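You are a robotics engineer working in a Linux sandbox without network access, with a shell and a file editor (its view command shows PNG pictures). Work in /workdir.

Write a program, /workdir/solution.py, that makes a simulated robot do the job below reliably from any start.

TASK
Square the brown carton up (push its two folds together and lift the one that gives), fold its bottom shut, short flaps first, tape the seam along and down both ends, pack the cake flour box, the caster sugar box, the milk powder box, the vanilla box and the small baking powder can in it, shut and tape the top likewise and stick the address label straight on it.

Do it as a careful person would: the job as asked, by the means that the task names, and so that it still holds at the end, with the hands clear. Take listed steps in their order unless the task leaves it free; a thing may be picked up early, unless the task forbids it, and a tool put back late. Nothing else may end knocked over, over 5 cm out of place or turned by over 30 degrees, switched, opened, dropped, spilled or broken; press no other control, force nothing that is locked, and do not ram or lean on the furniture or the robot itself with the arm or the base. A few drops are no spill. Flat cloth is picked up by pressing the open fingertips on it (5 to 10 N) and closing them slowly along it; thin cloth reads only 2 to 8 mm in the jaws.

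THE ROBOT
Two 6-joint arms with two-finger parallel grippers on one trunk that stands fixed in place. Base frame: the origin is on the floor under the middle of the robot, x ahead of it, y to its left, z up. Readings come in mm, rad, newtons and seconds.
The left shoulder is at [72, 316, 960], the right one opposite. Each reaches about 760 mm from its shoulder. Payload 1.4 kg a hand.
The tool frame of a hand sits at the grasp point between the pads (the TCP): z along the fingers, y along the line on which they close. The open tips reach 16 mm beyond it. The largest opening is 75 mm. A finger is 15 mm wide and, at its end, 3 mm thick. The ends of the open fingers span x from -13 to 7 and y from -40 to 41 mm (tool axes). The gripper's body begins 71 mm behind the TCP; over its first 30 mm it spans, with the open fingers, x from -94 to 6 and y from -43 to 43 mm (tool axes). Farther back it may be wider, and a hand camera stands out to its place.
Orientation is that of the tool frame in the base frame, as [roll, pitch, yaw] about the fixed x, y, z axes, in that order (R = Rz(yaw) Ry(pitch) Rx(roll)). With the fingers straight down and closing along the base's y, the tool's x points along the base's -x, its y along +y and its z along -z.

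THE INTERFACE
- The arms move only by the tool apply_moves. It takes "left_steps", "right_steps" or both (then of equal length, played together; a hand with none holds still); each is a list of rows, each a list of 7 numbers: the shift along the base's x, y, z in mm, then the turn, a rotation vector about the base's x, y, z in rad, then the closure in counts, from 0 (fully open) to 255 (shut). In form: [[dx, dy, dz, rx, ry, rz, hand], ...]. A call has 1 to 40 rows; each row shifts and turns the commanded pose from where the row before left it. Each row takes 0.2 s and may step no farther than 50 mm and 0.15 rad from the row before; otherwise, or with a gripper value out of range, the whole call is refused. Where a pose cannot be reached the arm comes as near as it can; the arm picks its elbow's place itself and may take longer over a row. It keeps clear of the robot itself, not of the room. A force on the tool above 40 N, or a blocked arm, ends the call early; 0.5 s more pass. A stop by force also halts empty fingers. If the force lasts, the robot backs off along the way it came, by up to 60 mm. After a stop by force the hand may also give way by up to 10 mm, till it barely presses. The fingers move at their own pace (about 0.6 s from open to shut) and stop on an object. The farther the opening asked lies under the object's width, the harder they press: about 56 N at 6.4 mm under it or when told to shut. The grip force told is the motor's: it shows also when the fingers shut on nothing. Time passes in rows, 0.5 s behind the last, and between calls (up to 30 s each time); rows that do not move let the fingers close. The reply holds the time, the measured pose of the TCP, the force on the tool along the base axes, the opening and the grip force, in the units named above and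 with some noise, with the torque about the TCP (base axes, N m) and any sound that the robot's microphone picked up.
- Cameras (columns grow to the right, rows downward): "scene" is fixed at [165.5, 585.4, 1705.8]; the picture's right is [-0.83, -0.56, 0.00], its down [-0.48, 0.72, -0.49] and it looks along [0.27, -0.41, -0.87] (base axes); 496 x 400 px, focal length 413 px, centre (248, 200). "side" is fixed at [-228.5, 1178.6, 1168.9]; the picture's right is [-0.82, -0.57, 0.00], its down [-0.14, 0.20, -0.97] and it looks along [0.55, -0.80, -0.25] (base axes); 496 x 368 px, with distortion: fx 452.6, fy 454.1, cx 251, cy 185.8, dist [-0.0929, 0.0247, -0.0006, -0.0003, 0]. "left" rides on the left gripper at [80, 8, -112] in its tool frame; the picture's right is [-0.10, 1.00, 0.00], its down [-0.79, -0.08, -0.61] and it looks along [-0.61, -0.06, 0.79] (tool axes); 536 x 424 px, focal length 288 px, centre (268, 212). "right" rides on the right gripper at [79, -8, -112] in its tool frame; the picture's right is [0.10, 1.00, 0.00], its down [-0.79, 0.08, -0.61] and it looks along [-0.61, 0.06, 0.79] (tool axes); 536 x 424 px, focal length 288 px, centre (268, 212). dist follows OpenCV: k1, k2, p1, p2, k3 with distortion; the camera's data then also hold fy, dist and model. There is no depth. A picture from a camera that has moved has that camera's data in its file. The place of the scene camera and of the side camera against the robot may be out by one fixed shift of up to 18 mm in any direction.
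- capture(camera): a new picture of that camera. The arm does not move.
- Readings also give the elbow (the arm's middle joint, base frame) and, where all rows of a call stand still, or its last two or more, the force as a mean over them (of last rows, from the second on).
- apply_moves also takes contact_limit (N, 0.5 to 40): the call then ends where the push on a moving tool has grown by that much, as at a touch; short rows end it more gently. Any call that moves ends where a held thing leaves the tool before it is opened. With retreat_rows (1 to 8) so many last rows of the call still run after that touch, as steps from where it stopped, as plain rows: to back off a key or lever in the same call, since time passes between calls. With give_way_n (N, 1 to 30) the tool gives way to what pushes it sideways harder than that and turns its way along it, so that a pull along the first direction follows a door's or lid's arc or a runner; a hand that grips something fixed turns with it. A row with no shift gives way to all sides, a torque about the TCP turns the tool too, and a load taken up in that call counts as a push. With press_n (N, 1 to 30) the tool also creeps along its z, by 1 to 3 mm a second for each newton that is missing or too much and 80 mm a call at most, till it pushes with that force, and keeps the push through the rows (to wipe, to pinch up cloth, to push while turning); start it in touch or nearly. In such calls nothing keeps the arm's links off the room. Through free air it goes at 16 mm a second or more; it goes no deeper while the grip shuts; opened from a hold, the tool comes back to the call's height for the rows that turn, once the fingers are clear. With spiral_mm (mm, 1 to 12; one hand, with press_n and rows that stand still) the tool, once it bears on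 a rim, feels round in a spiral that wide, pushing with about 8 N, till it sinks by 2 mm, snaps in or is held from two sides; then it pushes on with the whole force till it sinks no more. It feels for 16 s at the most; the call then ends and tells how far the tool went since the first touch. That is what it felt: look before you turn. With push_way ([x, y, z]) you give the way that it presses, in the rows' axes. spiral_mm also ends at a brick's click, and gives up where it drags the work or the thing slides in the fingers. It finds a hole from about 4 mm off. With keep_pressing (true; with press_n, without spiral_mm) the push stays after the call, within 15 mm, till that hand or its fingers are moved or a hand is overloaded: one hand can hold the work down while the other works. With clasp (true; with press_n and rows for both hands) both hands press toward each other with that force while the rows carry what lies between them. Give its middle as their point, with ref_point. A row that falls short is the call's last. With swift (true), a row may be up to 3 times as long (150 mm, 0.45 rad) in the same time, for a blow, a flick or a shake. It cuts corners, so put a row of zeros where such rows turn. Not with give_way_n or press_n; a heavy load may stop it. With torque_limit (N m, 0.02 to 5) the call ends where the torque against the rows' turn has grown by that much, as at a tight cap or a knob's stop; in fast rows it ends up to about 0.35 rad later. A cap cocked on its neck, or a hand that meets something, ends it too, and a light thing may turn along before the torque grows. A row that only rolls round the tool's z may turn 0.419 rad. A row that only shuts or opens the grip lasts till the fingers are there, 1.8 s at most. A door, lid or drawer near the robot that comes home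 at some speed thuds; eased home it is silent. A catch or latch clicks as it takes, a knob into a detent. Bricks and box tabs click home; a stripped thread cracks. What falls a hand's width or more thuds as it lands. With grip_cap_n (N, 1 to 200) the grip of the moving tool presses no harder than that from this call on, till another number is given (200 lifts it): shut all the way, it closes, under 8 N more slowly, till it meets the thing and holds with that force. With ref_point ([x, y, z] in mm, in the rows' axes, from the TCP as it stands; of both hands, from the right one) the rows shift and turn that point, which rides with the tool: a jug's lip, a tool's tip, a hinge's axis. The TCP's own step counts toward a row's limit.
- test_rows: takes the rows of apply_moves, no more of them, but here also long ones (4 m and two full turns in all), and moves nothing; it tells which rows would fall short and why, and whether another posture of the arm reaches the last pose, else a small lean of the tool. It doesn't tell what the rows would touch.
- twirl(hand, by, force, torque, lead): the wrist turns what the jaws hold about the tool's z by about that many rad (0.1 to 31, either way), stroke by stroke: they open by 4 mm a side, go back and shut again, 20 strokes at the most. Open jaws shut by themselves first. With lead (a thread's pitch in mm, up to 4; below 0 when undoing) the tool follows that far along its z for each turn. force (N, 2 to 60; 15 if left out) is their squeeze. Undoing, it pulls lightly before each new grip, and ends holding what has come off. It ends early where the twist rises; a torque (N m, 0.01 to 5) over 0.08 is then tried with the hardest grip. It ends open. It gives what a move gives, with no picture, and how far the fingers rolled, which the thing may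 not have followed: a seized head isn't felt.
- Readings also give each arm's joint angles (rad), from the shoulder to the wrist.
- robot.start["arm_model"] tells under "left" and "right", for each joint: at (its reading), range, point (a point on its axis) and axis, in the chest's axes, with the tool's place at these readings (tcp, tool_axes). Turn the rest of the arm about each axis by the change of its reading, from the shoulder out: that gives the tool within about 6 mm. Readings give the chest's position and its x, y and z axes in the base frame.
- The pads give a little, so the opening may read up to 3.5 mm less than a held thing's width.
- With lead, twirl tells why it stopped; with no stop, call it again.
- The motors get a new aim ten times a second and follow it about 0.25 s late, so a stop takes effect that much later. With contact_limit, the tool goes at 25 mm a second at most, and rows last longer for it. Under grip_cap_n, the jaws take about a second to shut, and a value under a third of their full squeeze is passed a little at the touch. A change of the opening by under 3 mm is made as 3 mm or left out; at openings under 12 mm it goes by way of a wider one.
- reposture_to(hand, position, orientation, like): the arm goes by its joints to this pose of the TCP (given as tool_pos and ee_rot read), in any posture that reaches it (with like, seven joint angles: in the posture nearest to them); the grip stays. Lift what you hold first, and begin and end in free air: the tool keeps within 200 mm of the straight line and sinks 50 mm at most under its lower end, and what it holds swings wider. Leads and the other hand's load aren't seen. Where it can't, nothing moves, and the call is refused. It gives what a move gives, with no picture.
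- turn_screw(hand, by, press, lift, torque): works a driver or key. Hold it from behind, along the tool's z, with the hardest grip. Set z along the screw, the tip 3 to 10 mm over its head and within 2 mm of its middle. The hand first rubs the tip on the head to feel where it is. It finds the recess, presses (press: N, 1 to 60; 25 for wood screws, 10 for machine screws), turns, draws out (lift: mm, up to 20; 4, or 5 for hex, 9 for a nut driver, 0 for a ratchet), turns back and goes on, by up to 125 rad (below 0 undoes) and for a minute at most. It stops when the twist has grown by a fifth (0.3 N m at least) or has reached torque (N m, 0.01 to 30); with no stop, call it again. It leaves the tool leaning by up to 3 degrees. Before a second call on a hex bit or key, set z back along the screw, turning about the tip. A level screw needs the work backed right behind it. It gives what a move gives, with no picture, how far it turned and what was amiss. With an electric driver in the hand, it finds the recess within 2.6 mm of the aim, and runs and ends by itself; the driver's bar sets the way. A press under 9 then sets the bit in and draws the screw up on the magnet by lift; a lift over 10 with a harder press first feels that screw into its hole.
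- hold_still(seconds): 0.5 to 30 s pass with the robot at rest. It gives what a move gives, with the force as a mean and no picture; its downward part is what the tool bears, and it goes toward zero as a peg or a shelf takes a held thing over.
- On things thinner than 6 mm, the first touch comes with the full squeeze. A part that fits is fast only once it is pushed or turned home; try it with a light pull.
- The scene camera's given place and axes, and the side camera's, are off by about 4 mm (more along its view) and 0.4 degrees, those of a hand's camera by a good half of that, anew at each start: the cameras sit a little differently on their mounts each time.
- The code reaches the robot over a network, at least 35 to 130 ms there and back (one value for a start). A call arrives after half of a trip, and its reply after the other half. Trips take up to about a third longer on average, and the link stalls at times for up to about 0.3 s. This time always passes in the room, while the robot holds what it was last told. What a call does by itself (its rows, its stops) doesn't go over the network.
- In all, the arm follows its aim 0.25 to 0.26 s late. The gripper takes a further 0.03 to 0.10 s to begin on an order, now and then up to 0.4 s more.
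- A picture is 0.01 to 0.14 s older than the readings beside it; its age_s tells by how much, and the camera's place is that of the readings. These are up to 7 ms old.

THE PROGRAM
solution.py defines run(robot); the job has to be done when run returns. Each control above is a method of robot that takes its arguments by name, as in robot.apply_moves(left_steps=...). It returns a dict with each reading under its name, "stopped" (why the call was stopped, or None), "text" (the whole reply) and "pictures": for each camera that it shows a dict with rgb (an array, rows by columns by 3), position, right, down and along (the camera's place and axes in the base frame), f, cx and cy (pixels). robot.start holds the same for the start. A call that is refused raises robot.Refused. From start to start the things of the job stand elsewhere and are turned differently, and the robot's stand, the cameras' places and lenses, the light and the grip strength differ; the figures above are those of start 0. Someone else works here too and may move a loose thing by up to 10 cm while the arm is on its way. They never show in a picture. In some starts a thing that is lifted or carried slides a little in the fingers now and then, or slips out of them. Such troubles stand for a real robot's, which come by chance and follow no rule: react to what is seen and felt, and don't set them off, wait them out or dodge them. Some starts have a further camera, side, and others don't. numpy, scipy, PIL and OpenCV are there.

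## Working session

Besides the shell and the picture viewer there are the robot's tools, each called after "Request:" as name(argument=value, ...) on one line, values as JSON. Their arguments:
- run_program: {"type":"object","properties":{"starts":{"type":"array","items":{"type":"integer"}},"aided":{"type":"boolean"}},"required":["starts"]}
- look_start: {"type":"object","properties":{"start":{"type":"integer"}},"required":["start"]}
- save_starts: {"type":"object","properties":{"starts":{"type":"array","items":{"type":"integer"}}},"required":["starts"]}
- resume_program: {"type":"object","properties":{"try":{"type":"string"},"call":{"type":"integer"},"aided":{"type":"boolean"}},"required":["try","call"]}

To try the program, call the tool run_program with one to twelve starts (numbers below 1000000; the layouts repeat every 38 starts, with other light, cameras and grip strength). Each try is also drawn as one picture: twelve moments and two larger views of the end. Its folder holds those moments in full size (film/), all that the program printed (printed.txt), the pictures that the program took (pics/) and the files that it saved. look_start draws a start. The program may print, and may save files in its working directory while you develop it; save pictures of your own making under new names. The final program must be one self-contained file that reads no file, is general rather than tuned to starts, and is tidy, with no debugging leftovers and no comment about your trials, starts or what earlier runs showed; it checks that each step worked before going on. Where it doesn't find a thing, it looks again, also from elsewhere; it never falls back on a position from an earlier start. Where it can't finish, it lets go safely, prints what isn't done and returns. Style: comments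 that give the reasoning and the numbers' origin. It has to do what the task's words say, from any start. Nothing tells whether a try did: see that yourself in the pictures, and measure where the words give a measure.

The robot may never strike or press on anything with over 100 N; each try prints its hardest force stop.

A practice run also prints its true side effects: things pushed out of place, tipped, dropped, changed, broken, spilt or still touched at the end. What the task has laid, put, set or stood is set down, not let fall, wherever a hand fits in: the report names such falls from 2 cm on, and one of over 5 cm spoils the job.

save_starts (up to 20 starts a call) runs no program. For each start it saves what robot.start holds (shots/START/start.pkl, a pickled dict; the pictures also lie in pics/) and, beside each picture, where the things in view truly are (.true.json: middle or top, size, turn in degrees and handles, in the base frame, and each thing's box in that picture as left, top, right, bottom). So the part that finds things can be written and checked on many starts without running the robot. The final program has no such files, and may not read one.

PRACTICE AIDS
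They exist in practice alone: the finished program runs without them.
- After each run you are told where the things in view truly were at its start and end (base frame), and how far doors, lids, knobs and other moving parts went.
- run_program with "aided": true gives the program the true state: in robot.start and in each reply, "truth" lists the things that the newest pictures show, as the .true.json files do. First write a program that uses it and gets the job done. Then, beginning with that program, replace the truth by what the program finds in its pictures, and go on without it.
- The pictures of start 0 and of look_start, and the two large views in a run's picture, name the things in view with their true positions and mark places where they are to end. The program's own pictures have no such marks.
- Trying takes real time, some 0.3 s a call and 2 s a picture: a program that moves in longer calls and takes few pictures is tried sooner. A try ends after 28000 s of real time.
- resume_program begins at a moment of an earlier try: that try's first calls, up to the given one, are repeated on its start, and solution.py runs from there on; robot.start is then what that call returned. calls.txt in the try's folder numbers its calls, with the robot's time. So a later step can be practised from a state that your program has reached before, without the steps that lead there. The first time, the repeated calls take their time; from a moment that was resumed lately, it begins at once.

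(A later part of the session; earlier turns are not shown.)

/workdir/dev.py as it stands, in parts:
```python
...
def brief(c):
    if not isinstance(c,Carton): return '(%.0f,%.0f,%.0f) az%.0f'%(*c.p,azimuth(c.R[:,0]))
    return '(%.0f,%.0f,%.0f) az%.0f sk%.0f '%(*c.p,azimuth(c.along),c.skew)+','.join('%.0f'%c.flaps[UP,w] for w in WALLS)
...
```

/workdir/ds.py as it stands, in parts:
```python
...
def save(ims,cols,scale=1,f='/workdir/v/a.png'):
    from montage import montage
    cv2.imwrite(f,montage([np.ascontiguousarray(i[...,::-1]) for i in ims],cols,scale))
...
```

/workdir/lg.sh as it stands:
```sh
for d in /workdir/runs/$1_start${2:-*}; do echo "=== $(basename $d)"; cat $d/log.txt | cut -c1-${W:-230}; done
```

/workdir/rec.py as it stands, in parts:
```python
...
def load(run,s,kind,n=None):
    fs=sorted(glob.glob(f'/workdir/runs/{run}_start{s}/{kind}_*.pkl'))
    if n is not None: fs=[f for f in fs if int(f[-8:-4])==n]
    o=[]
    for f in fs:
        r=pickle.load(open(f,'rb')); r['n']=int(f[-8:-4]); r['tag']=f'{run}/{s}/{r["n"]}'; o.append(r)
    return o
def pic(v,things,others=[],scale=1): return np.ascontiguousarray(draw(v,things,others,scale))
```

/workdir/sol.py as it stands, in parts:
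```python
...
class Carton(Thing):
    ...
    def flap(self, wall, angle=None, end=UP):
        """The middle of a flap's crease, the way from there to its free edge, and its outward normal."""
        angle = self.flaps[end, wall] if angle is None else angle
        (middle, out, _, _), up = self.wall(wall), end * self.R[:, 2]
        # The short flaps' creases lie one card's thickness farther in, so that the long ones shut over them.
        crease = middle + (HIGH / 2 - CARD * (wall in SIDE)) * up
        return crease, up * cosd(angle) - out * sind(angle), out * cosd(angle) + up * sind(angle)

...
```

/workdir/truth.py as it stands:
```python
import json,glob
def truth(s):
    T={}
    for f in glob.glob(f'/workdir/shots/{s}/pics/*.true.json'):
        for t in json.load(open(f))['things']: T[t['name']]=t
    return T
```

```bash
cd /workdir && for s in 81 86 91; do W=200 bash lg.sh 075 $s; done
```

```text
=== 075_start81
frame [-1.4 -0.6  1. ] can(-2,0) gun(-1,-0) flour(1,0) sugar(0,0) powder(0,0) vanilla(-0,0) label(1,-0) carton(0,-0)
edge 283.0541305506201 views 20 carton (447,62,746) az84 sk2 0,0,0,0
-- finding the things cpu 34s == ck1 call 34 t78
#49 release_gun:4 gun (583,-269,779) az-63 m0.93/1v 0s d(1,-1,2) yaw0.0 tilt0
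-- readying the tape gun cpu 1s == ck2 call 50 t105
#88 find_lying:1 carton (461,132,817) az83 sk93 0,0,0,0 m0.56/2v 1s d(-0,1,-2) r(-0,-0,0.4) sk0 0,0,?,0
-- squaring the carton up cpu 2s == ck3 call 89 t175
#105 handle:19 carton (424,58,866) az120 sk76 -0,2,1,-5 m0.56/2v 1s d(4,-1,-1) r(0,0,0.2) sk1 -0,2,1,0
-- standing it up cpu 8s == ck4 call 106 t215
#121 handle:19 carton (437,45,864) az121 sk91 -2,0,-1,-8 m0.63/2v 1s d(2,2,-2) r(0,1,0.8) sk-0 -2,0,-0,-2
#133 fold_short_flaps:17 carton (416,105,863) az119 sk86 44,6,-1,-9 m0.62/2v 3s d(2,1,-3) r(0,0,0.2) sk-0 1,-0,1,-4
While trying to fold the short flaps: a short flap is not folded.
#138 attempt:11 carton (416,106,863) az120 sk85 43,5,1,-8 m0.62/2v 1s d(2,3,-3) r(0,-0,0.7) sk-1 -0,-1,2,-2
#152 handle:19 carton (428,46,863) az120 sk86 43,4,1,-9 m0.61/2v 2s d(3,2,-3) r(0,0,0.2) sk-0 0,-3,2,-3
#164 fold_short_flaps:17 carton (405,103,863) az120 sk86 44,6,-0,-9 m0.61/2v 3s d(2,1,-3) r(-0,0,-0.4) sk0 1,-0,1,-3
While trying to fold the short flaps: a short flap is not folded.
#169 attempt:11 carton (404,105,863) az121 sk86 43,5,1,-8 m0.61/2v 2s d(1,3,-3) r(0,-0,0.6) sk-1 0,-1,2,-3
#181 fold_short_flaps:17 carton (377,163,864) az123 sk85 44,7,1,-8 m0.61/2v 3s d(1,2,-2) r(1,0,0.4) sk-1 -0,1,2,-3
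While trying to fold the short flaps: a short flap is not folded.
#186 attempt:11 carton (378,163,864) az123 sk85 44,6,0,-10 m0.61/2v 2s d(1,2,-2) r(0,0,0.6) sk-1 -0,0,2,-4
FAILED folding the bottom shut Trouble('could not fold the short flaps') ['shut_bottom:2709', 'fold_shut:1949', 'attempt:1510']
=== 075_start86
frame [0.8 1.9 0.5] can(-2,1) gun(-3,-0) flour(1,-0) sugar(-0,0) powder(0,0) vanilla(0,1) label(1,-1) carton(1,-0)
edge 336.80586722037356 views 20 carton (503,-67,746) az91 sk2 0,0,0,0
-- finding the things cpu 33s == ck1 call 34 t79
#47 release_gun:4 gun (593,-349,778) az-65 m0.91/1v 0s d(2,-2,1) yaw0.4 tilt0
-- readying the tape gun cpu 1s == ck2 call 48 t106
#81 find_lying:1 carton (511,16,818) az87 sk92 0,0,0,0 m0.55/2v 1s d(2,-1,-1) r(0,-0,0.6) sk0 -1,0,-0,0
-- squaring the carton up cpu 2s == ck3 call 82 t170
#96 handle:19 carton (478,4,865) az116 sk89 -1,-1,2,-0 m0.58/2v 1s d(6,-3,-1) r(0,0,-0.0) sk1 -2,-1,2,-0
-- standing it up cpu 11s == ck4 call 97 t212
#109 fold_short_flaps:17 carton (458,57,864) az119 sk87 44,6,0,-1 m0.59/2v 2s d(3,1,-2) r(0,0,0.6) sk-0 0,0,1,-1
While trying to fold the short flaps: a short flap is not folded.
#114 attempt:11 carton (459,59,864) az119 sk86 44,6,0,-1 m0.59/2v 1s d(3,3,-3) r(0,0,1.1) sk-1 -0,0,1,-1
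#130 handle:19 carton (484,1,864) az110 sk86 43,6,1,-0 m0.59/2v 1s d(4,2,-2) r(0,0,0.3) sk-0 -0,-0,2,-0
#142 fold_short_flaps:17 carton (470,65,866) az110 sk86 48,6,-1,1 m0.58/2v 3s d(1,2,-1) r(-0,0,-0.2) sk0 4,-0,1,1
While trying to fold the short flaps: a short flap is not folded.
#147 attempt:11 carton (473,65,863) az110 sk85 44,3,1,-2 m0.57/2v 2s d(4,2,-3) r(0,0,0.3) sk-1 -0,-3,2,-2
#161 handle:19 carton (483,0,865) az111 sk86 44,5,1,0 m0.60/2v 2s d(4,2,-2) r(0,0,0.3) sk-0 -0,-0,2,0
#173 fold_short_flaps:17 carton (469,64,866) az110 sk87 50,5,-1,1 m0.58/2v 3s d(1,2,0) r(-0,0,-0.2) sk1 6,-0,1,1
While trying to fold the short flaps: a short flap is not folded.
#178 attempt:11 carton (473,64,863) az111 sk85 44,4,-0,-3 m0.57/2v 1s d(5,2,-3) r(0,0,0.7) sk-1 -0,-2,1,-3
FAILED folding the bottom shut Trouble('could not fold the short flaps') ['shut_bottom:2709', 'fold_shut:1949', 'attempt:1510']
=== 075_start91
frame [-7.4 -1.1  0.9] can(-0,0) gun(-0,1) flour(0,-0) sugar(0,-0) powder(0,0) vanilla(-0,0) label(0,0) carton(0,-0)
edge 227.38262014528448 views 20 carton (389,79,747) az89 sk2 0,0,0,0
-- finding the things cpu 34s == ck1 call 34 t80
#47 release_gun:4 gun (558,-262,780) az-61 m0.93/1v 0s d(1,-3,3) yaw0.7 tilt0
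-- readying the tape gun cpu 0s == ck2 call 48 t106
   ! 69 open_folds:48 left hand out of reach, approached as far as the arm can: row 1 (row 1: the arm would meet the robot's body; short by 12.0 mm and 0.052 rad)
While trying to square the carton up: a move fell short.
   ! 70 relax:2 left hand out of reach, approached as far as the arm can: row 1 (row 1: the arm would meet the robot's body; short by 12.0 mm and 0.052 rad)
FAILED squaring the carton up Trouble('a move fell short') ['erect_carton:2700', 'attempt:1506', 'withdraw:1486', 'relax:446', 'lead_both:390', '_follow:117', 'follow:371', 'play:383', '_send:126', 's
```

```bash
cd /workdir && for s in 101 106 111; do W=200 bash lg.sh 075 $s; done
```

```text
=== 075_start101
frame [-12.8  -3.6   0.8] can(-1,2) gun(-0,-1) flour(0,-0) sugar(-0,0) powder(0,0) vanilla(0,1) label(0,-1) carton(0,-0)
edge 102.03853613351141 views 20 carton (418,27,746) az66 sk2 0,0,0,0
-- finding the things cpu 33s == ck1 call 34 t81
#49 release_gun:4 gun (578,-326,780) az-62 m0.92/1v 0s d(1,-2,3) yaw-0.0 tilt0
-- readying the tape gun cpu 1s == ck2 call 50 t109
#65 find_lying:1 carton (433,5,748) az78 sk2 0,0,0,0 m0.52/2v 1s d(-2,-4,2) r(-0,0,0.4) sk0 0,0,0,0
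#97 find_lying:1 carton (456,83,817) az77 sk93 0,0,0,0 m0.54/2v 1s d(-1,0,-1) r(0,-0,0.4) sk1 -1,0,?,0
-- squaring the carton up cpu 11s == ck3 call 98 t200
#114 handle:19 carton (423,45,866) az115 sk83 -1,1,-0,-4 m0.58/2v 1s d(4,1,-0) r(0,1,0.7) sk-0 -2,1,-1,-0
-- standing it up cpu 9s == ck4 call 115 t240
#131 handle:19 carton (435,35,865) az116 sk91 -2,1,-1,-6 m0.59/2v 1s d(3,-1,-2) r(0,1,0.7) sk0 -3,1,0,-2
#143 fold_short_flaps:17 carton (440,38,865) az118 sk88 86,93,-0,-8 m0.54/2v 1s d(4,-0,-2) r(0,0,1.0) sk0 1,1,1,-4
#158 crease:31 carton (443,44,864) az118 sk87 89,93,42,-8 m0.55/2v 1s d(2,1,-2) r(-0,0,0.0) sk-0 1,1,2,-4
#174 crease:31 carton (446,42,863) az118 sk88 86,90,41,29 m0.52/2v 2s d(2,1,-3) r(-1,1,0.2) sk0 -2,-2,1,-0
#186 flatten:15 carton (453,43,863) az117 sk88 89,91,46,47 m0.53/2v 1s d(2,0,-3) r(-1,1,-0.2) sk0 0,-1,-1,0
-- folding the bottom shut cpu 10s == ck5 call 187 t404
#190 take_gun:1 gun (579,-328,780) az-62 m0.92/1v 0s d(0,-2,3) yaw0.2 tilt0
   hold 223 m0.39 [-1.3 -2.1 14.6]
#233 release_gun:4 gun (581,-324,780) az-63 m0.92/1v 0s d(1,-2,3) yaw0.1 tilt0
   tape #############   tape #####
#240 tape_right_half:13 carton (454,44,863) az117 sk87 90,90,90,90 m0.53/2v 1s d(2,1,-3) r(-1,1,0.2) sk-0 -0,-2,-0,-0
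#252 act:7 carton (471,75,866) az-147 sk88 90,90,90,90 m0.50/2v 1s d(3,-3,0) r(-0,0,0.4) sk1 -0,-2,-0,-0
#264 act:7 carton (416,29,864) az-69 sk87 90,90,90,90 m0.51/2v 1s d(3,1,-2) r(0,0,0.1) sk-1 0,-2,-0,-0
#267 take_gun:1 gun (581,-325,780) az-63 m0.91/1v 0s d(1,-4,3) yaw0.1 tilt0
#312 release_gun:4 gun (577,-324,780) az-63 m0.92/1v 0s d(0,-2,3) yaw-0.1 tilt0
   tape #############   tape #....
   tape #############   tape #####
#322 tape_right_half:13 carton (417,30,864) az111 sk87 90,90,90,90 m0.49/2v 1s d(3,1,-2) r(-0,1,0.1) sk-0 -2,-0,-0,-0
-- taping the bottom cpu 14s == ck6 call 323 t664
#340 find_either_way_up:1 carton (405,36,792) az114 sk93 -1,1,2,-0 m0.58/2v 2s d(1,-1,-1) r(-0,0,-0.1) sk0 -1,-0,1,-1
-- turning the carton over cpu 6s == ck7 call 341 t702
#355 spread_long_flaps:14 carton (405,29,794) az108 sk91 -1,1,-9,-12 m0.52/2v 1s d(-2,-4,1) r(-0,0,1.3) sk-1 -1,-0,2,-4
#367 splay_short_flaps:15 carton (413,31,792) az111 sk93 -38,-35,-10,-8 m0.49/2v 1s d(-1,1,-0) r(-0,-0,0.1) sk0 1,-2,1,1
#392 pack:39 carton (413,31,793) az110 sk93 -38,-36,-10,-9 m0.47/2v 1s d(-0,1,0) r(-0,-0,-0.2) sk1 0,-3,1,-0
#416 pack:39 carton (413,31,793) az111 sk93 -38,-36,-10,-8 m0.49/2v 1s d(-0,2,0) r(-0,-0,0.0) sk0 0,-3,1,0
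#439 pack:39 carton (412,23,794) az111 sk92 -38,-33,-10,-7 m0.50/2v 1s d(-1,0,2) r(-0,0,0.0) sk-0 1,-1,0,1
   ! 457 let_go_of:3 left hand out of reach, approached as far as the arm can: row 1 (row 1: the arm can't take that pose from this posture; short by 0.0 mm and 0.052 rad)
While trying to pack the vanilla box: a move fell short.
   ! 458 relax:2 stopped in row 2 (left hand): the force on the tool passed its limit at 43 N (the readings are from after the stop); the commanded pose is now the measured one
FAILED packing Trouble('stopped in row 2 (left hand): the force on the tool passed its limit at 43 N (the readings are from after the stop); the commanded pose is now the measured one') ['pack_goods:2
=== 075_start106
frame [-0.4 -3.2  2.5] can(-1,-0) gun(-2,-0) flour(-0,0) sugar(0,0) powder(0,0) vanilla(0,0) label(1,-2) carton(0,1)
edge 284.953745477317 views 20 carton (448,-90,746) az73 sk2 0,0,0,0
-- finding the things cpu 33s == ck1 call 34 t78
#49 release_gun:4 gun (591,-371,778) az-67 m0.94/1v 0s d(1,-3,1) yaw0.2 tilt0
-- readying the tape gun cpu 1s == ck2 call 50 t105
#80 find_lying:1 carton (482,-13,817) az75 sk93 0,0,0,0 m0.62/2v 1s d(-1,-1,-2) r(-0,0,0.3) sk0 -1,0,?,0
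-- squaring the carton up cpu 2s == ck3 call 81 t165
#97 handle:19 carton (460,-13,866) az111 sk90 -0,0,2,0 m0.65/2v 1s d(3,-1,0) r(0,0,0.2) sk0 -1,0,2,-1
-- standing it up cpu 19s == ck4 call 98 t215
#111 fold_short_flaps:17 carton (460,-8,864) az111 sk88 83,94,1,-5 m0.61/2v 1s d(2,-0,-2) r(-0,-0,0.2) sk0 0,1,2,-4
   c 120 crease:16 [52.] d(2,-1,-2) r(-0,-0,0.2) sk0 -12,-7,2,-4 
#134 crease:31 carton (463,-8,865) az110 sk89 90,94,41,-1 m0.58/2v 1s d(2,-0,-1) r(0,0,0.2) sk0 3,1,-0,-1
#150 crease:31 carton (473,-7,864) az111 sk89 86,92,38,28 m0.55/2v 2s d(2,1,-2) r(-0,1,0.4) sk-0 -1,-0,-2,-2
#162 flatten:15 carton (482,-9,864) az110 sk89 88,91,45,47 m0.56/2v 1s d(2,-2,-2) r(-0,2,0.5) sk1 0,-1,-2,-0 low[np.float64(1.0)]
-- folding the bottom shut cpu 8s == ck5 call 163 t370
#166 take_gun:1 gun (604,-364,777) az-79 m0.96/1v 0s d(1,-2,-0) yaw0.4 tilt0
#181 release_gun:4 gun (593,-368,778) az-68 m0.95/1v 0s d(0,-3,1) yaw0.7 tilt0
#225 release_gun:4 gun (590,-373,778) az-67 m0.94/1v 0s d(1,-3,1) yaw0.2 tilt0
   tape #############   tape ##...
   tape #############   tape ##...
While trying to tape the seam: the tape has not taken everywhere.
#236 attempt:11 carton (481,-7,864) az110 sk89 90,90,90,90 m0.57/2v 1s d(1,0,-2) r(-1,1,0.2) sk0 -1,-3,-0,-0
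#239 take_gun:1 gun (591,-375,778) az-67 m0.95/1v 0s d(1,-4,1) yaw0.2 tilt0
#284 release_gun:4 gun (593,-373,778) az-67 m0.94/1v 0s d(1,-3,1) yaw0.2 tilt0
   tape #############   tape ###..
   tape #############   tape ###..
While trying to tape the seam: the tape has not taken everywhere.
#295 attempt:11 carton (482,-6,864) az110 sk89 90,90,90,90 m0.57/2v 1s d(2,0,-2) r(-1,1,0.2) sk0 -1,-3,-0,-0
#298 take_gun:1 gun (593,-375,778) az-67 m0.95/1v 0s d(1,-4,1) yaw0.1 tilt0
   hold 317 m0.40 [-2.6  0.9 10.1]
   hold 333 m0.38 [-1.5 -1.8  9.2]
#343 release_gun:4 gun (594,-373,778) az-67 m0.93/1v 0s d(1,-2,1) yaw0.7 tilt0
   tape #############   tape ###..
   tape #############   tape ###..
While trying to tape the seam: the tape has not taken everywhere.
#354 attempt:11 carton (483,-6,864) az110 sk89 90,90,90,90 m0.56/2v 1s d(2,0,-2) r(-1,1,0.0) sk0 -1,-3,-0,-0
FAILED taping the bottom Trouble('could not tape the seam') ['tape_bottom:2713', 'tape_seam:2183', 'attempt:1510']
=== 075_start111
frame [-2.  -0.3  0.7] can(-3,-0) gun(-2,-0) flour(0,0) sugar(1,0) powder(0,1) vanilla(0,1) label(0,-3) carton(1,-0)
edge 116.48985553986863 views 20 carton (436,-58,746) az92 sk2 0,0,0,0
-- finding the things cpu 34s == ck1 call 34 t79
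#48 release_gun:4 gun (544,-334,778) az-65 m0.91/1v 0s d(2,-2,1) yaw0.5 tilt0
-- readying the tape gun cpu 1s == ck2 call 49 t107
#85 find_lying:1 carton (442,19,820) az87 sk92 0,0,0,0 m0.54/2v 1s d(5,2,1) r(0,-0,0.4) sk-1 -1,0,0,0
-- squaring the carton up cpu 2s == ck3 call 86 t176
#100 handle:19 carton (411,27,865) az115 sk88 -2,1,1,-0 m0.59/2v 1s d(7,-1,-1) r(0,0,0.3) sk1 -3,1,1,0
-- standing it up cpu 7s == ck4 call 101 t213
#113 fold_short_flaps:17 carton (413,29,863) az117 sk87 90,93,1,-7 m0.58/2v 1s d(4,2,-3) r(0,0,0.7) sk-0 -0,0,3,-5
#129 crease:31 carton (419,32,864) az117 sk88 89,91,42,-5 m0.55/2v 1s d(4,1,-2) r(-0,1,0.4) sk-0 0,1,2,-3
#145 crease:31 carton (423,33,863) az117 sk88 88,89,42,29 m0.52/2v 2s d(5,2,-3) r(-0,1,0.1) sk0 -0,-1,2,-1
#157 flatten:15 carton (431,35,863) az117 sk88 89,88,47,47 m0.53/2v 1s d(4,1,-3) r(-0,1,0.2) sk0 0,-2,-0,0
-- folding the bottom shut cpu 8s == ck5 call 158 t352
#161 take_gun:1 gun (546,-347,779) az-63 m0.89/1v 0s d(2,-2,2) yaw1.0 tilt0
   hold 195 m0.37 [ 3.3 -3.  10.2]
#205 release_gun:4 gun (545,-332,778) az-65 m0.90/1v 0s d(2,-1,1) yaw0.3 tilt0
   tape #############   tape #....
   tape #############   tape #....
While trying to tape the seam: the tape has not taken everywhere.
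#216 attempt:11 carton (433,36,863) az117 sk88 90,90,90,90 m0.52/2v 1s d(4,2,-3) r(-0,1,0.2) sk-0 -0,-0,-0,-0
#219 take_gun:1 gun (545,-333,778) az-65 m0.90/1v 0s d(2,-2,1) yaw0.4 tilt0
   hold 230 m0.35 [-0.6 -1.2 10. ]
   hold 236 m0.38 [-0.2  0.7 10.5]
   hold 252 m0.38 [ 0.3 -2.  18.4]
#262 release_gun:4 gun (540,-332,779) az-64 m0.90/1v 0s d(2,-2,2) yaw1.0 tilt0
   tape #############   tape .....
   tape #############   tape .....
While trying to tape the seam: the tape has not taken everywhere.
#273 attempt:11 carton (433,36,863) az117 sk88 90,90,90,90 m0.52/2v 1s d(5,1,-3) r(-1,1,0.2) sk0 -0,-0,-0,-0
#276 take_gun:1 gun (540,-332,778) az-64 m0.91/1v 0s d(2,-2,1) yaw1.2 tilt0
   hold 293 m0.37 [-1.6  1.   8. ]
   hold 309 m0.39 [ 3.4 -2.4 21.1]
#319 release_gun:4 gun (545,-334,779) az-65 m0.90/1v 0s d(2,-2,2) yaw0.2 tilt0
   tape #############   tape #....
   tape #############   tape #....
While trying to tape the seam: the tape has not taken everywhere.
#330 attempt:11 carton (434,36,863) az117 sk88 90,90,90,90 m0.53/2v 1s d(5,1,-3) r(-1,1,0.1) sk0 -0,-0,-0,-0
FAILED taping the bottom Trouble('could not tape the seam') ['tape_bottom:2713', 'tape_seam:2183', 'attempt:1510']
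```

```bash
cd /workdir && cat rec.py ds.py crop.py; ls runs/075_start86 | head -50; grep -n "fold_short" runs/075_start86/moves.txt | head -8; grep -n "fold_short" runs/075_start111/moves.txt | head -8;  grep -n "fold_short" runs/075_start81/moves.txt | head -4
```

```text
from ds import *
import dev
def load(run,s,kind,n=None):
    fs=sorted(glob.glob(f'/workdir/runs/{run}_start{s}/{kind}_*.pkl'))
    if n is not None: fs=[f for f in fs if int(f[-8:-4])==n]
    o=[]
    for f in fs:
        r=pickle.load(open(f,'rb')); r['n']=int(f[-8:-4]); r['tag']=f'{run}/{s}/{r["n"]}'; o.append(r)
    return o
def pic(v,things,others=[],scale=1): return np.ascontiguousarray(draw(v,things,others,scale))
import sys,glob,pickle,os,time,copy
sys.path.insert(0,'/workdir')
import numpy as np
np.set_printoptions(precision=1,suppress=True,linewidth=190)
from sol import *
import truth as TT
STARTS=[0,1,2,4,5,6,10,16,18,29,32,36]
def raw(s,run='067'):
    st=pickle.load(open(f'/workdir/shots/{s%38}/start.pkl','rb'))
    arms={h:Arm(h,st) for h in SIDE}
    views=[pickle.load(open(f,'rb')) for f in sorted(glob.glob(f'/workdir/runs/{run}_start{s}/view_*.pkl'))[:16]]
    return arms,views
def cal(s):
    f=f'/workdir/v/cal{s}.pkl'
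    if not os.path.exists(f):
        c=Calibration(*raw(s)); c.solve(); pickle.dump(c,open(f,'wb'))
    return pickle.load(open(f,'rb'))
def tr(s):
    T=TT.truth(s%38); T.update(pickle.load(open(f'/workdir/runs/067_start{s}/touch.pkl','rb'))[1]); return T
def touches(s,arms):
    o=[]
    for h,z,q,F in pickle.load(open(f'/workdir/runs/067_start{s}/touch.pkl','rb'))[0]:
        if z==-12:
            a=copy(arms[h]); a.q=q; a.push=-5*Z; o.append(min(a.point(vec(x,y,16))[2] for x in (-13,7) for y in (-3,3))-746.7)
    return np.array(o)
def ortho(v,z,x0,x1,y0,y1,res=1.0):
    xs=np.arange(x1,x0,-res); ys=np.arange(y1,y0,-res); P=np.stack([*np.meshgrid(xs,ys,indexing='ij'),np.full((len(xs),len(ys)),z)],-1)
    uv=v.project(P).astype(np.float32); im=cv2.remap(v.rgb,uv[...,0],uv[...,1],cv2.INTER_CUBIC); ok=cv2.remap(v.free.astype(np.uint8),uv[...,0],uv[...,1],cv2.INTER_NEAREST)>0
    ok&=((P-v.p)@v.R[:,2])>0
    return im*ok[...,None],ok
def save(ims,cols,scale=1,f='/workdir/v/a.png'):
    from montage import montage
    cv2.imwrite(f,montage([np.ascontiguousarray(i[...,::-1]) for i in ims],cols,scale))
def draw(v,things,others=[],scale=1,crop=None):
    im=cv2.resize(v.rgb,None,fx=scale,fy=scale,interpolation=cv2.INTER_CUBIC)
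    for t in things:
        w,px,n=Spots(t,5).seen(v,others)
        if len(w):
            off,st=nearest_edges(v,px,n,1.2); q=st*np.exp(-.5*(off/1.2)**2)
            for p,k in zip(px,q): cv2.circle(im,tuple(int(x) for x in (p+.5)*scale),1,(0,255,0) if k>.3 else (255,0,0),-1)
    return im[:int(300*scale)][::-1,::-1]
def flat(x,y,yaw):
    # middle of the flat carton; yaw of its bottom-to-top axis
    u=rot(Z,yaw)@X; R=np.column_stack([cross(Z,u),-Z,-u]); return Carton(vec(x,y,743.5+75*np.sin(np.radians(2))),R,2.0)
def az(v): return np.degrees(np.arctan2(v[1],v[0]))
class Par(Thing):
    def __init__(s,f,dims,p,R):
        Thing.__init__(s,p,*f(*dims)); s.R=R; s.f=f; s.dims=np.array(dims,float)
    def changed(s,by):
        by=np.pad(by,(0,6+len(s.dims)-len(by))); return Par(s.f,s.dims+by[6:],s.p+by[:3],turned(np.radians(by[3:6]))@s.R)
def zoom(v,things,p,half=110,scale=3.,others=[]):
    im=draw(v,things,others,scale)[::-1,::-1]; u,w=(v.project(p)*scale).astype(int); h=int(half*scale); im=np.pad(im,((2*h,2*h),(2*h,2*h),(0,0)))
    return im[w+h+h//4:w+3*h-h//4,u+h:u+3*h][::-1,::-1]
import sys,glob,cv2,numpy as np
# crop.py scale  file:x0,y0,x1,y1 ...   (hand pics are turned upright first)
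s=float(sys.argv[1]); ims=[]
for a in sys.argv[2:]:
    f,b=a.split(':'); f=sorted(glob.glob(f))[-1]; im=cv2.imread(f)
    if f.endswith(('left.png','right.png')): im=im[::-1,::-1]
    x0,y0,x1,y1=map(int,b.split(',')); ims.append(cv2.resize(im[y0:y1,x0:x1],None,fx=s,fy=s,interpolation=cv2.INTER_CUBIC))
H=max(i.shape[0] for i in ims); cv2.imwrite('v/a.png',np.hstack([np.pad(i,((0,H-i.shape[0]),(0,4),(0,0))) for i in ims]))
calls.txt
ck_1.pkl
ck_2.pkl
ck_3.pkl
ck_4.pkl
con_0036.pkl
con_0053.pkl
con_0086.pkl
con_0102.pkl
con_0118.pkl
con_0135.pkl
con_0151.pkl
con_0166.pkl
film
film.png
lag.pkl
loc_0047.pkl
loc_0081.pkl
loc_0096.pkl
loc_0109.pkl
loc_0114.pkl
loc_0130.pkl
loc_0142.pkl
loc_0147.pkl
loc_0161.pkl
loc_0173.pkl
loc_0178.pkl
log.txt
moves.txt
pics
printed.txt
solution.py
survey_0033.pkl
49:98 fold_short_flaps:12  l[397 126 978] e[ 7 -1  1] r[ 0 -1  0] F[ 3 -1  1] w0.0 r[ 510 -130  963] e[ 1 -1  0] r[0 0 0] F[0 1 2] w0.0
50:103 fold_short_flaps:13  l[424  65 891] e[ 11 -14  16] r[-4 -3 -1] F[-2  1  1] w0.0 r[483 -66 903] e[-6 24 47] r[ 7 -1  1] F[ 0  2 16] w0.0
51:105 fold_short_flaps:16  l[428  53 969] e[ 4 -1  4] r[ 0 -1  0] F[-1 -1 -2] w0.0 r[481 -58 942] e[ 5  2 -9] r[0 0 0] F[-2  1 -2] w0.0
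52:106 fold_short_flaps:17  l[ 325   54 1105] e[ 2 -2  5] r[-1 -1  0] F[ 0  1 -3] w0.0 r[ 365 -113 1081] e[ 3 -1 -2] r[0 0 0] F[4 2 3] w0.0
63:131 fold_short_flaps:12  l[422  85 979] e[ 0  0 -1] r[0 0 0] F[3 0 1] w0.0 r[ 501 -132  967] e[ 2 -3  0] r[0 0 0] F[-7 -1 -3] w0.0
64:136 fold_short_flaps:13  l[435  71 889] e[ 10 -10  16] r[-3 -3  0] F[-3  2  3] w0.0 r[499 -74 878] e[11 19 22] r[ 5 -4  1] F[3 2 8] w0.0
65:138 fold_short_flaps:16  l[436  52 966] e[ 4 -3  1] r[-1 -1  0] F[ 0 -1 -1] w0.0 r[481 -57 938] e[  2   5 -13] r[0 0 0] F[-2  0 -2] w0.0
66:139 fold_short_flaps:17  l[ 332   46 1101] e[ 3 -7  2] r[-2  0  0] F[ 0 -1 -1] w0.0 r[ 370 -109 1081] e[ 3  4 -1] r[ 1 -1 -1] F[4 1 3] w0.0
50:102 fold_short_flaps:12  l[325 153 975] e[ 0  3 -3] r[1 0 0] F[ 2 -3  2] w0.0 r[ 440 -109  966] e[ 1 -2  1] r[-1  0 -1] F[1 0 1] w0.0
51:107 fold_short_flaps:13  l[359  84 884] e[ 12 -18   8] r[-5 -3  0] F[-3  1  1] w0.0 r[420 -49 862] e[-2 17  6] r[4 0 0] F[1 2 4] w0.0
52:109 fold_short_flaps:16  l[361  72 969] e[ 5 -5  3] r[-2 -1  0] F[ 0 -1 -2] w0.0 r[410 -34 945] e[-1  3 -7] r[0 0 0] F[ 0  1 -2] w0.0
53:110 fold_short_flaps:17  l[ 263   79 1103] e[ 5 -7  2] r[-2 -1  0] F[ 0  1 -2] w0.0 r[ 311 -100 1080] e[ 1  1 -3] r[1 0 0] F[3 1 4] w0.0
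63:122 fold_short_flaps:12  l[337 159 976] e[-1  1 -1] r[0 0 0] F[ 2 -1  2] w0.0 r[482 -88 961] e[ 1 -4 -2] r[-1  0  0] F[-8  0 -3] w0.0
64:127 fold_short_flaps:13  l[379 106 885] e[13 -7 11] r[-2 -3  0] F[-2  2  3] w0.0 r[465 -20 877] e[ 8 27 22] r[ 6 -2  2] F[ 2  2 11] w0.0
65:129 fold_short_flaps:16  l[386  87 969] e[ 5 -4  4] r[-1 -1  0] F[ 0 -1 -2] w0.0 r[442 -16 944] e[ 2  4 -7] r[1 0 1] F[-3 -1 -1] w0.0
66:130 fold_short_flaps:17  l[ 285   87 1102] e[ 4 -6  3] r[-2 -1  1] F[ 1  0 -2] w0.0 r[ 337  -77 1079] e[ 2  5 -2] r[1 1 0] F[4 2 3] w0.0
```

View /workdir/runs/075_start86/film.png

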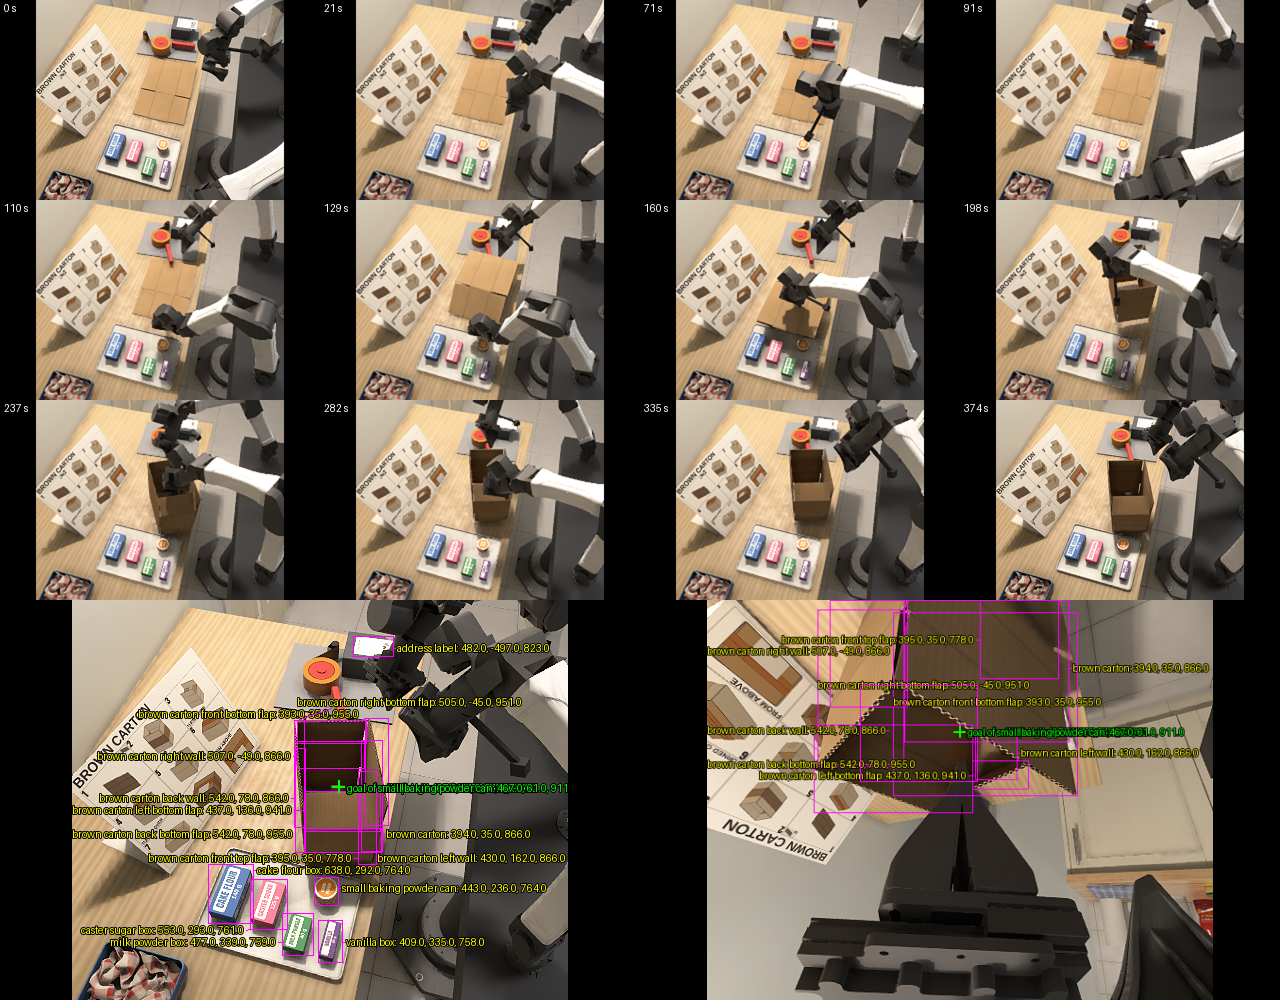

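```bash
cd /workdir && export OPENBLAS_NUM_THREADS=1 && cat > /tmp/t.py <<'E'
from rec import *
ims=[]
for s,n in ((86,102),(81,126),(111,106)):
    r=load('075',s,'con',n)[0]
    t=r['true']; c=r['things'][CARTON]
    print(s,dev.brief(t),[round(t.flaps[UP,w],1) for w in WALLS],t.skew,[round(t.flaps[DOWN,w],1) for w in WALLS])
    for v in r['views']:
        ims.append(pic(v,[c]))
        h=v.hand; p,R=v.tool; tip=p+R@TIP; cr,way,n_=t.flap(h); print('  ',h,'tip rel true flap: up %.0f out %.0f away %.0f'%((tip-cr)@way,(tip-cr)@n_-CARD,(tip-cr)@t.away))
save(ims,2,1.1)
E
python3 - < /tmp/t.py; ls runs/075_start86/film; sed -n 100,110p runs/075_start86/calls.txt | cut -c1-200
```

```text
86 (472,6,866) az116 sk88 1,0,0,0 [np.float64(1.2), np.float64(0.0), np.float64(0.1), np.float64(0.0)] 88.3 [np.float64(0.0), np.float64(0.3), np.float64(1.7), np.float64(-1.0)]
   left tip rel true flap: up 53 out 20 away -15
   right tip rel true flap: up 53 out 31 away -14
81 (434,42,866) az120 sk92 0,0,-0,-6 [np.float64(0.0), np.float64(0.0), np.float64(-0.2), np.float64(-5.7)] 91.7 [np.float64(0.0), np.float64(0.0), np.float64(0.2), np.float64(-1.1)]
   left tip rel true flap: up 53 out 23 away -16
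   right tip rel true flap: up 53 out 23 away -10
111 (404,28,867) az115 sk87 1,0,0,-0 [np.float64(1.2), np.float64(0.0), np.float64(0.2), np.float64(-0.3)] 87.0 [np.float64(0.0), np.float64(0.0), np.float64(-0.6), np.float64(-0.6)]
   left tip rel true flap: up 57 out 18 away -11
   right tip rel true flap: up 54 out 28 away -12
00_0s.png
01_21s.png
02_71s.png
03_91s.png
04_110s.png
05_129s.png
06_160s.png
07_198s.png
08_237s.png
09_282s.png
10_335s.png
11_374s.png
100 218.1 s apply_moves
101 218.2 s capture
102 218.2 s capture
103 223.0 s apply_moves
104 233.6 s hold_still
105 236.6 s apply_moves
106 239.4 s apply_moves
107 240.2 s apply_moves
108 240.2 s capture
109 240.3 s capture
110 243.6 s apply_moves
```

View /workdir/v/a.png

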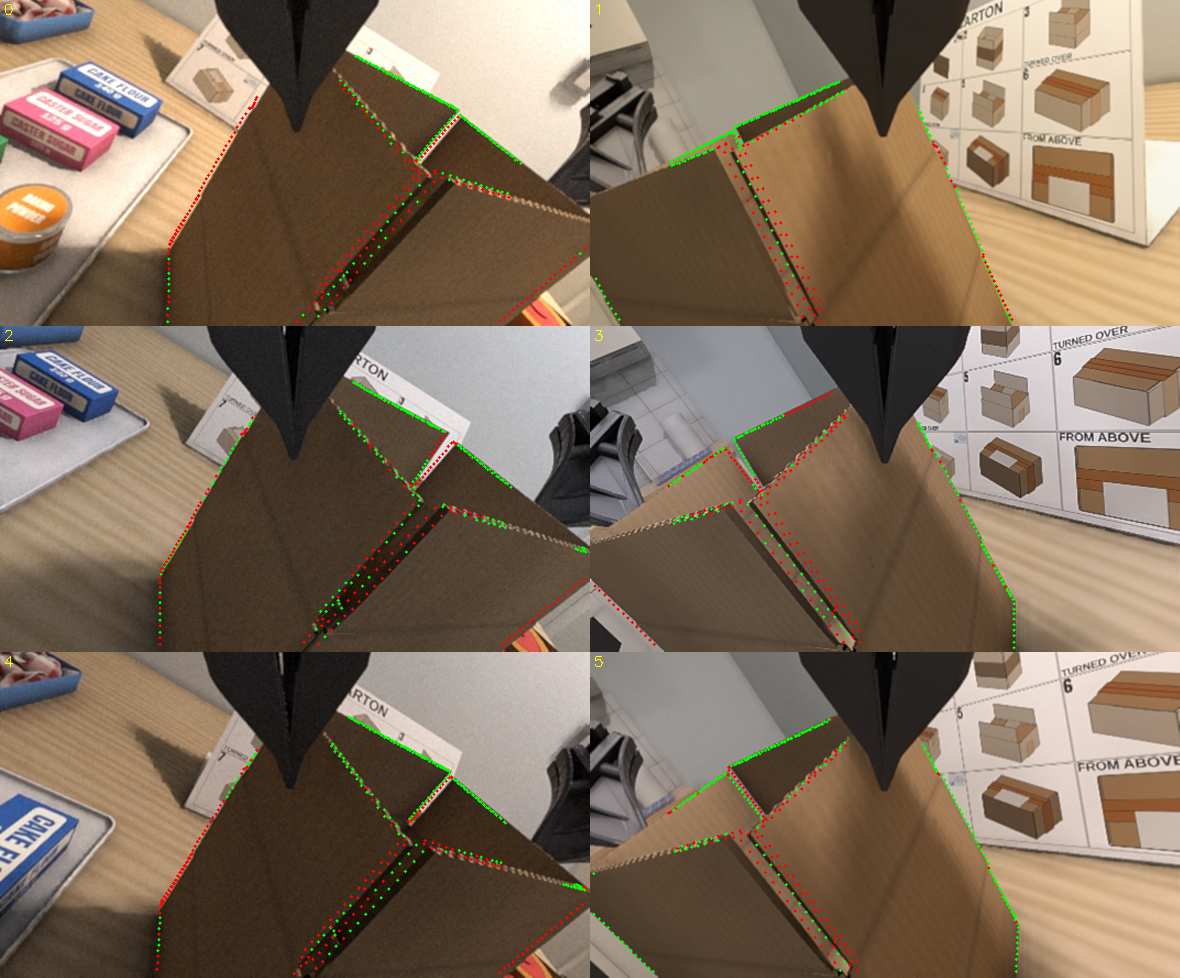

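```bash
cd /workdir; grep -h "fold_short_flaps:1[3]" runs/07[25]_start*/moves.txt | cut -c1-170; grep -h "fold_short_flaps:17" runs/072_start*/log.txt | cut -c1-130
```

```text
126 fold_short_flaps:13  l[367 105 883] e[ 10 -19   8] r[-5 -3  0] F[-2  1  2] w0.0 r[425 -29 865] e[-3 18  8] r[4 0 0] F[-5 -2  1] w0.0
137 fold_short_flaps:13  l[239 185 921] e[ -7 -15  35] r[-6  1 -3] F[-8  2 30] w0.0 r[410  51 911] e[49 -5 48] r[  3 -11  -1] F[ 1 -9 10] w0.0
108 fold_short_flaps:13  l[435  70 886] e[ 14 -18   9] r[-4 -4  0] F[-3  1  1] w0.0 r[489 -66 867] e[ 3 18  9] r[ 4 -2  1] F[-1  1  4] w0.0
139 fold_short_flaps:13  l[340  52 885] e[ 10 -20  10] r[-5 -2  0] F[-3  1  1] w0.0 r[378 -87 864] e[ 3 20  8] r[ 4 -1  0] F[-4 -1  1] w0.0
138 fold_short_flaps:13  l[348  97 920] e[  4 -30  43] r[-9 -2 -2] F[-6  4 19] w0.0 r[471 -12 909] e[28 17 52] r[ 7 -8  0] F[ 2 -1 15] w0.0
106 fold_short_flaps:13  l[439  56 888] e[ 18 -17  13] r[-5 -4  1] F[-3  2  1] w0.0 r[492 -82 872] e[ 7 17 15] r[ 4 -3  0] F[1 2 4] w0.0
137 fold_short_flaps:13  l[384  93 884] e[ 14 -16   9] r[-5 -3  1] F[-3  1  1] w0.0 r[446 -41 863] e[-1 18  8] r[4 0 1] F[-1  1  4] w0.0
104 fold_short_flaps:13  l[416  48 888] e[ 14 -19  12] r[-5 -4  0] F[-3  2  1] w0.0 r[461 -89 865] e[-3 18  7] r[4 0 1] F[0 2 4] w0.0
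107 fold_short_flaps:13  l[359  84 884] e[ 12 -18   8] r[-5 -3  0] F[-3  1  1] w0.0 r[420 -49 862] e[-2 17  6] r[4 0 0] F[1 2 4] w0.0
113 fold_short_flaps:13  l[428  91 888] e[ 14 -16  12] r[-5 -4  0] F[-3  1  1] w0.0 r[482 -44 868] e[ 3 22 11] r[ 5 -1  0] F[-1  1  4] w0.0
127 fold_short_flaps:13  l[379 106 885] e[13 -7 11] r[-2 -3  0] F[-2  2  3] w0.0 r[465 -20 877] e[ 8 27 22] r[ 6 -2  2] F[ 2  2 11] w0.0
158 fold_short_flaps:13  l[373 106 882] e[ 16 -10  10] r[-2 -4  0] F[-2  2  3] w0.0 r[456 -21 878] e[ 7 25 23] r[ 6 -2  2] F[ 2  2 10] w0.0
175 fold_short_flaps:13  l[346 164 882] e[14 -8 10] r[-2 -3  0] F[-1  0  4] w0.0 r[434  39 878] e[ 8 26 23] r[ 7 -3  1] F[ 2  3 10] w0.0
103 fold_short_flaps:13  l[424  65 891] e[ 11 -14  16] r[-4 -3 -1] F[-2  1  1] w0.0 r[483 -66 903] e[-6 24 47] r[ 7 -1  1] F[ 0  2 16] w0.0
136 fold_short_flaps:13  l[435  71 889] e[ 10 -10  16] r[-3 -3  0] F[-3  2  3] w0.0 r[499 -74 878] e[11 19 22] r[ 5 -4  1] F[3 2 8] w0.0
167 fold_short_flaps:13  l[435  70 891] e[ 11 -10  17] r[-3 -3  0] F[-3  1  2] w0.0 r[501 -78 878] e[12 16 22] r[ 4 -4  1] F[4 2 8] w0.0
157 fold_short_flaps:13  l[382 107 883] e[ 13 -18  11] r[-5 -3  0] F[-3  1  1] w0.0 r[437 -28 865] e[-1 19  8] r[4 0 0] F[-2  1  3] w0.0
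557 fold_short_flaps:13  l[414  75 826] e[  7 -13  13] r[-3 -3  0] F[-4  3  3] w0.0 r[430 -51 809] e[ 2 11 10] r[3 0 1] F[-5 -2  4] w0.0
#132 fold_short_flaps:17 carton (423,49,866) az116 sk87 92,94,2,-5 m0.62/2v 2s d(2,2,-0) r(0,-0,-0.0) sk0 0,1,3,-4
#151 fold_short_flaps:17 carton (326,143,874) az129 sk87 91,91,0,0 m0.37/6v 16s d(21,77,2) r(0,2,-11.9) sk18 83,79,2,2 BAD
#114 fold_short_flaps:17 carton (488,7,864) az113 sk88 90,93,1,-7 m0.61/2v 2s d(3,0,-2) r(0,0,0.2) sk0 1,1,3,-4
#145 fold_short_flaps:17 carton (381,-11,863) az106 sk87 85,89,1,-5 m0.61/2v 2s d(-0,1,-3) r(0,0,-0.0) sk-0 1,1,2,-3
#152 fold_short_flaps:17 carton (419,62,867) az121 sk75 91,91,1,-9 m0.37/6v 16s d(-30,4,0) r(0,1,-56.9) sk20 89,86,1,-2 BAD
#112 fold_short_flaps:17 carton (486,-7,865) az112 sk87 88,86,-0,-6 m0.62/2v 2s d(2,0,-2) r(0,0,0.2) sk-1 1,1,1,-4
```

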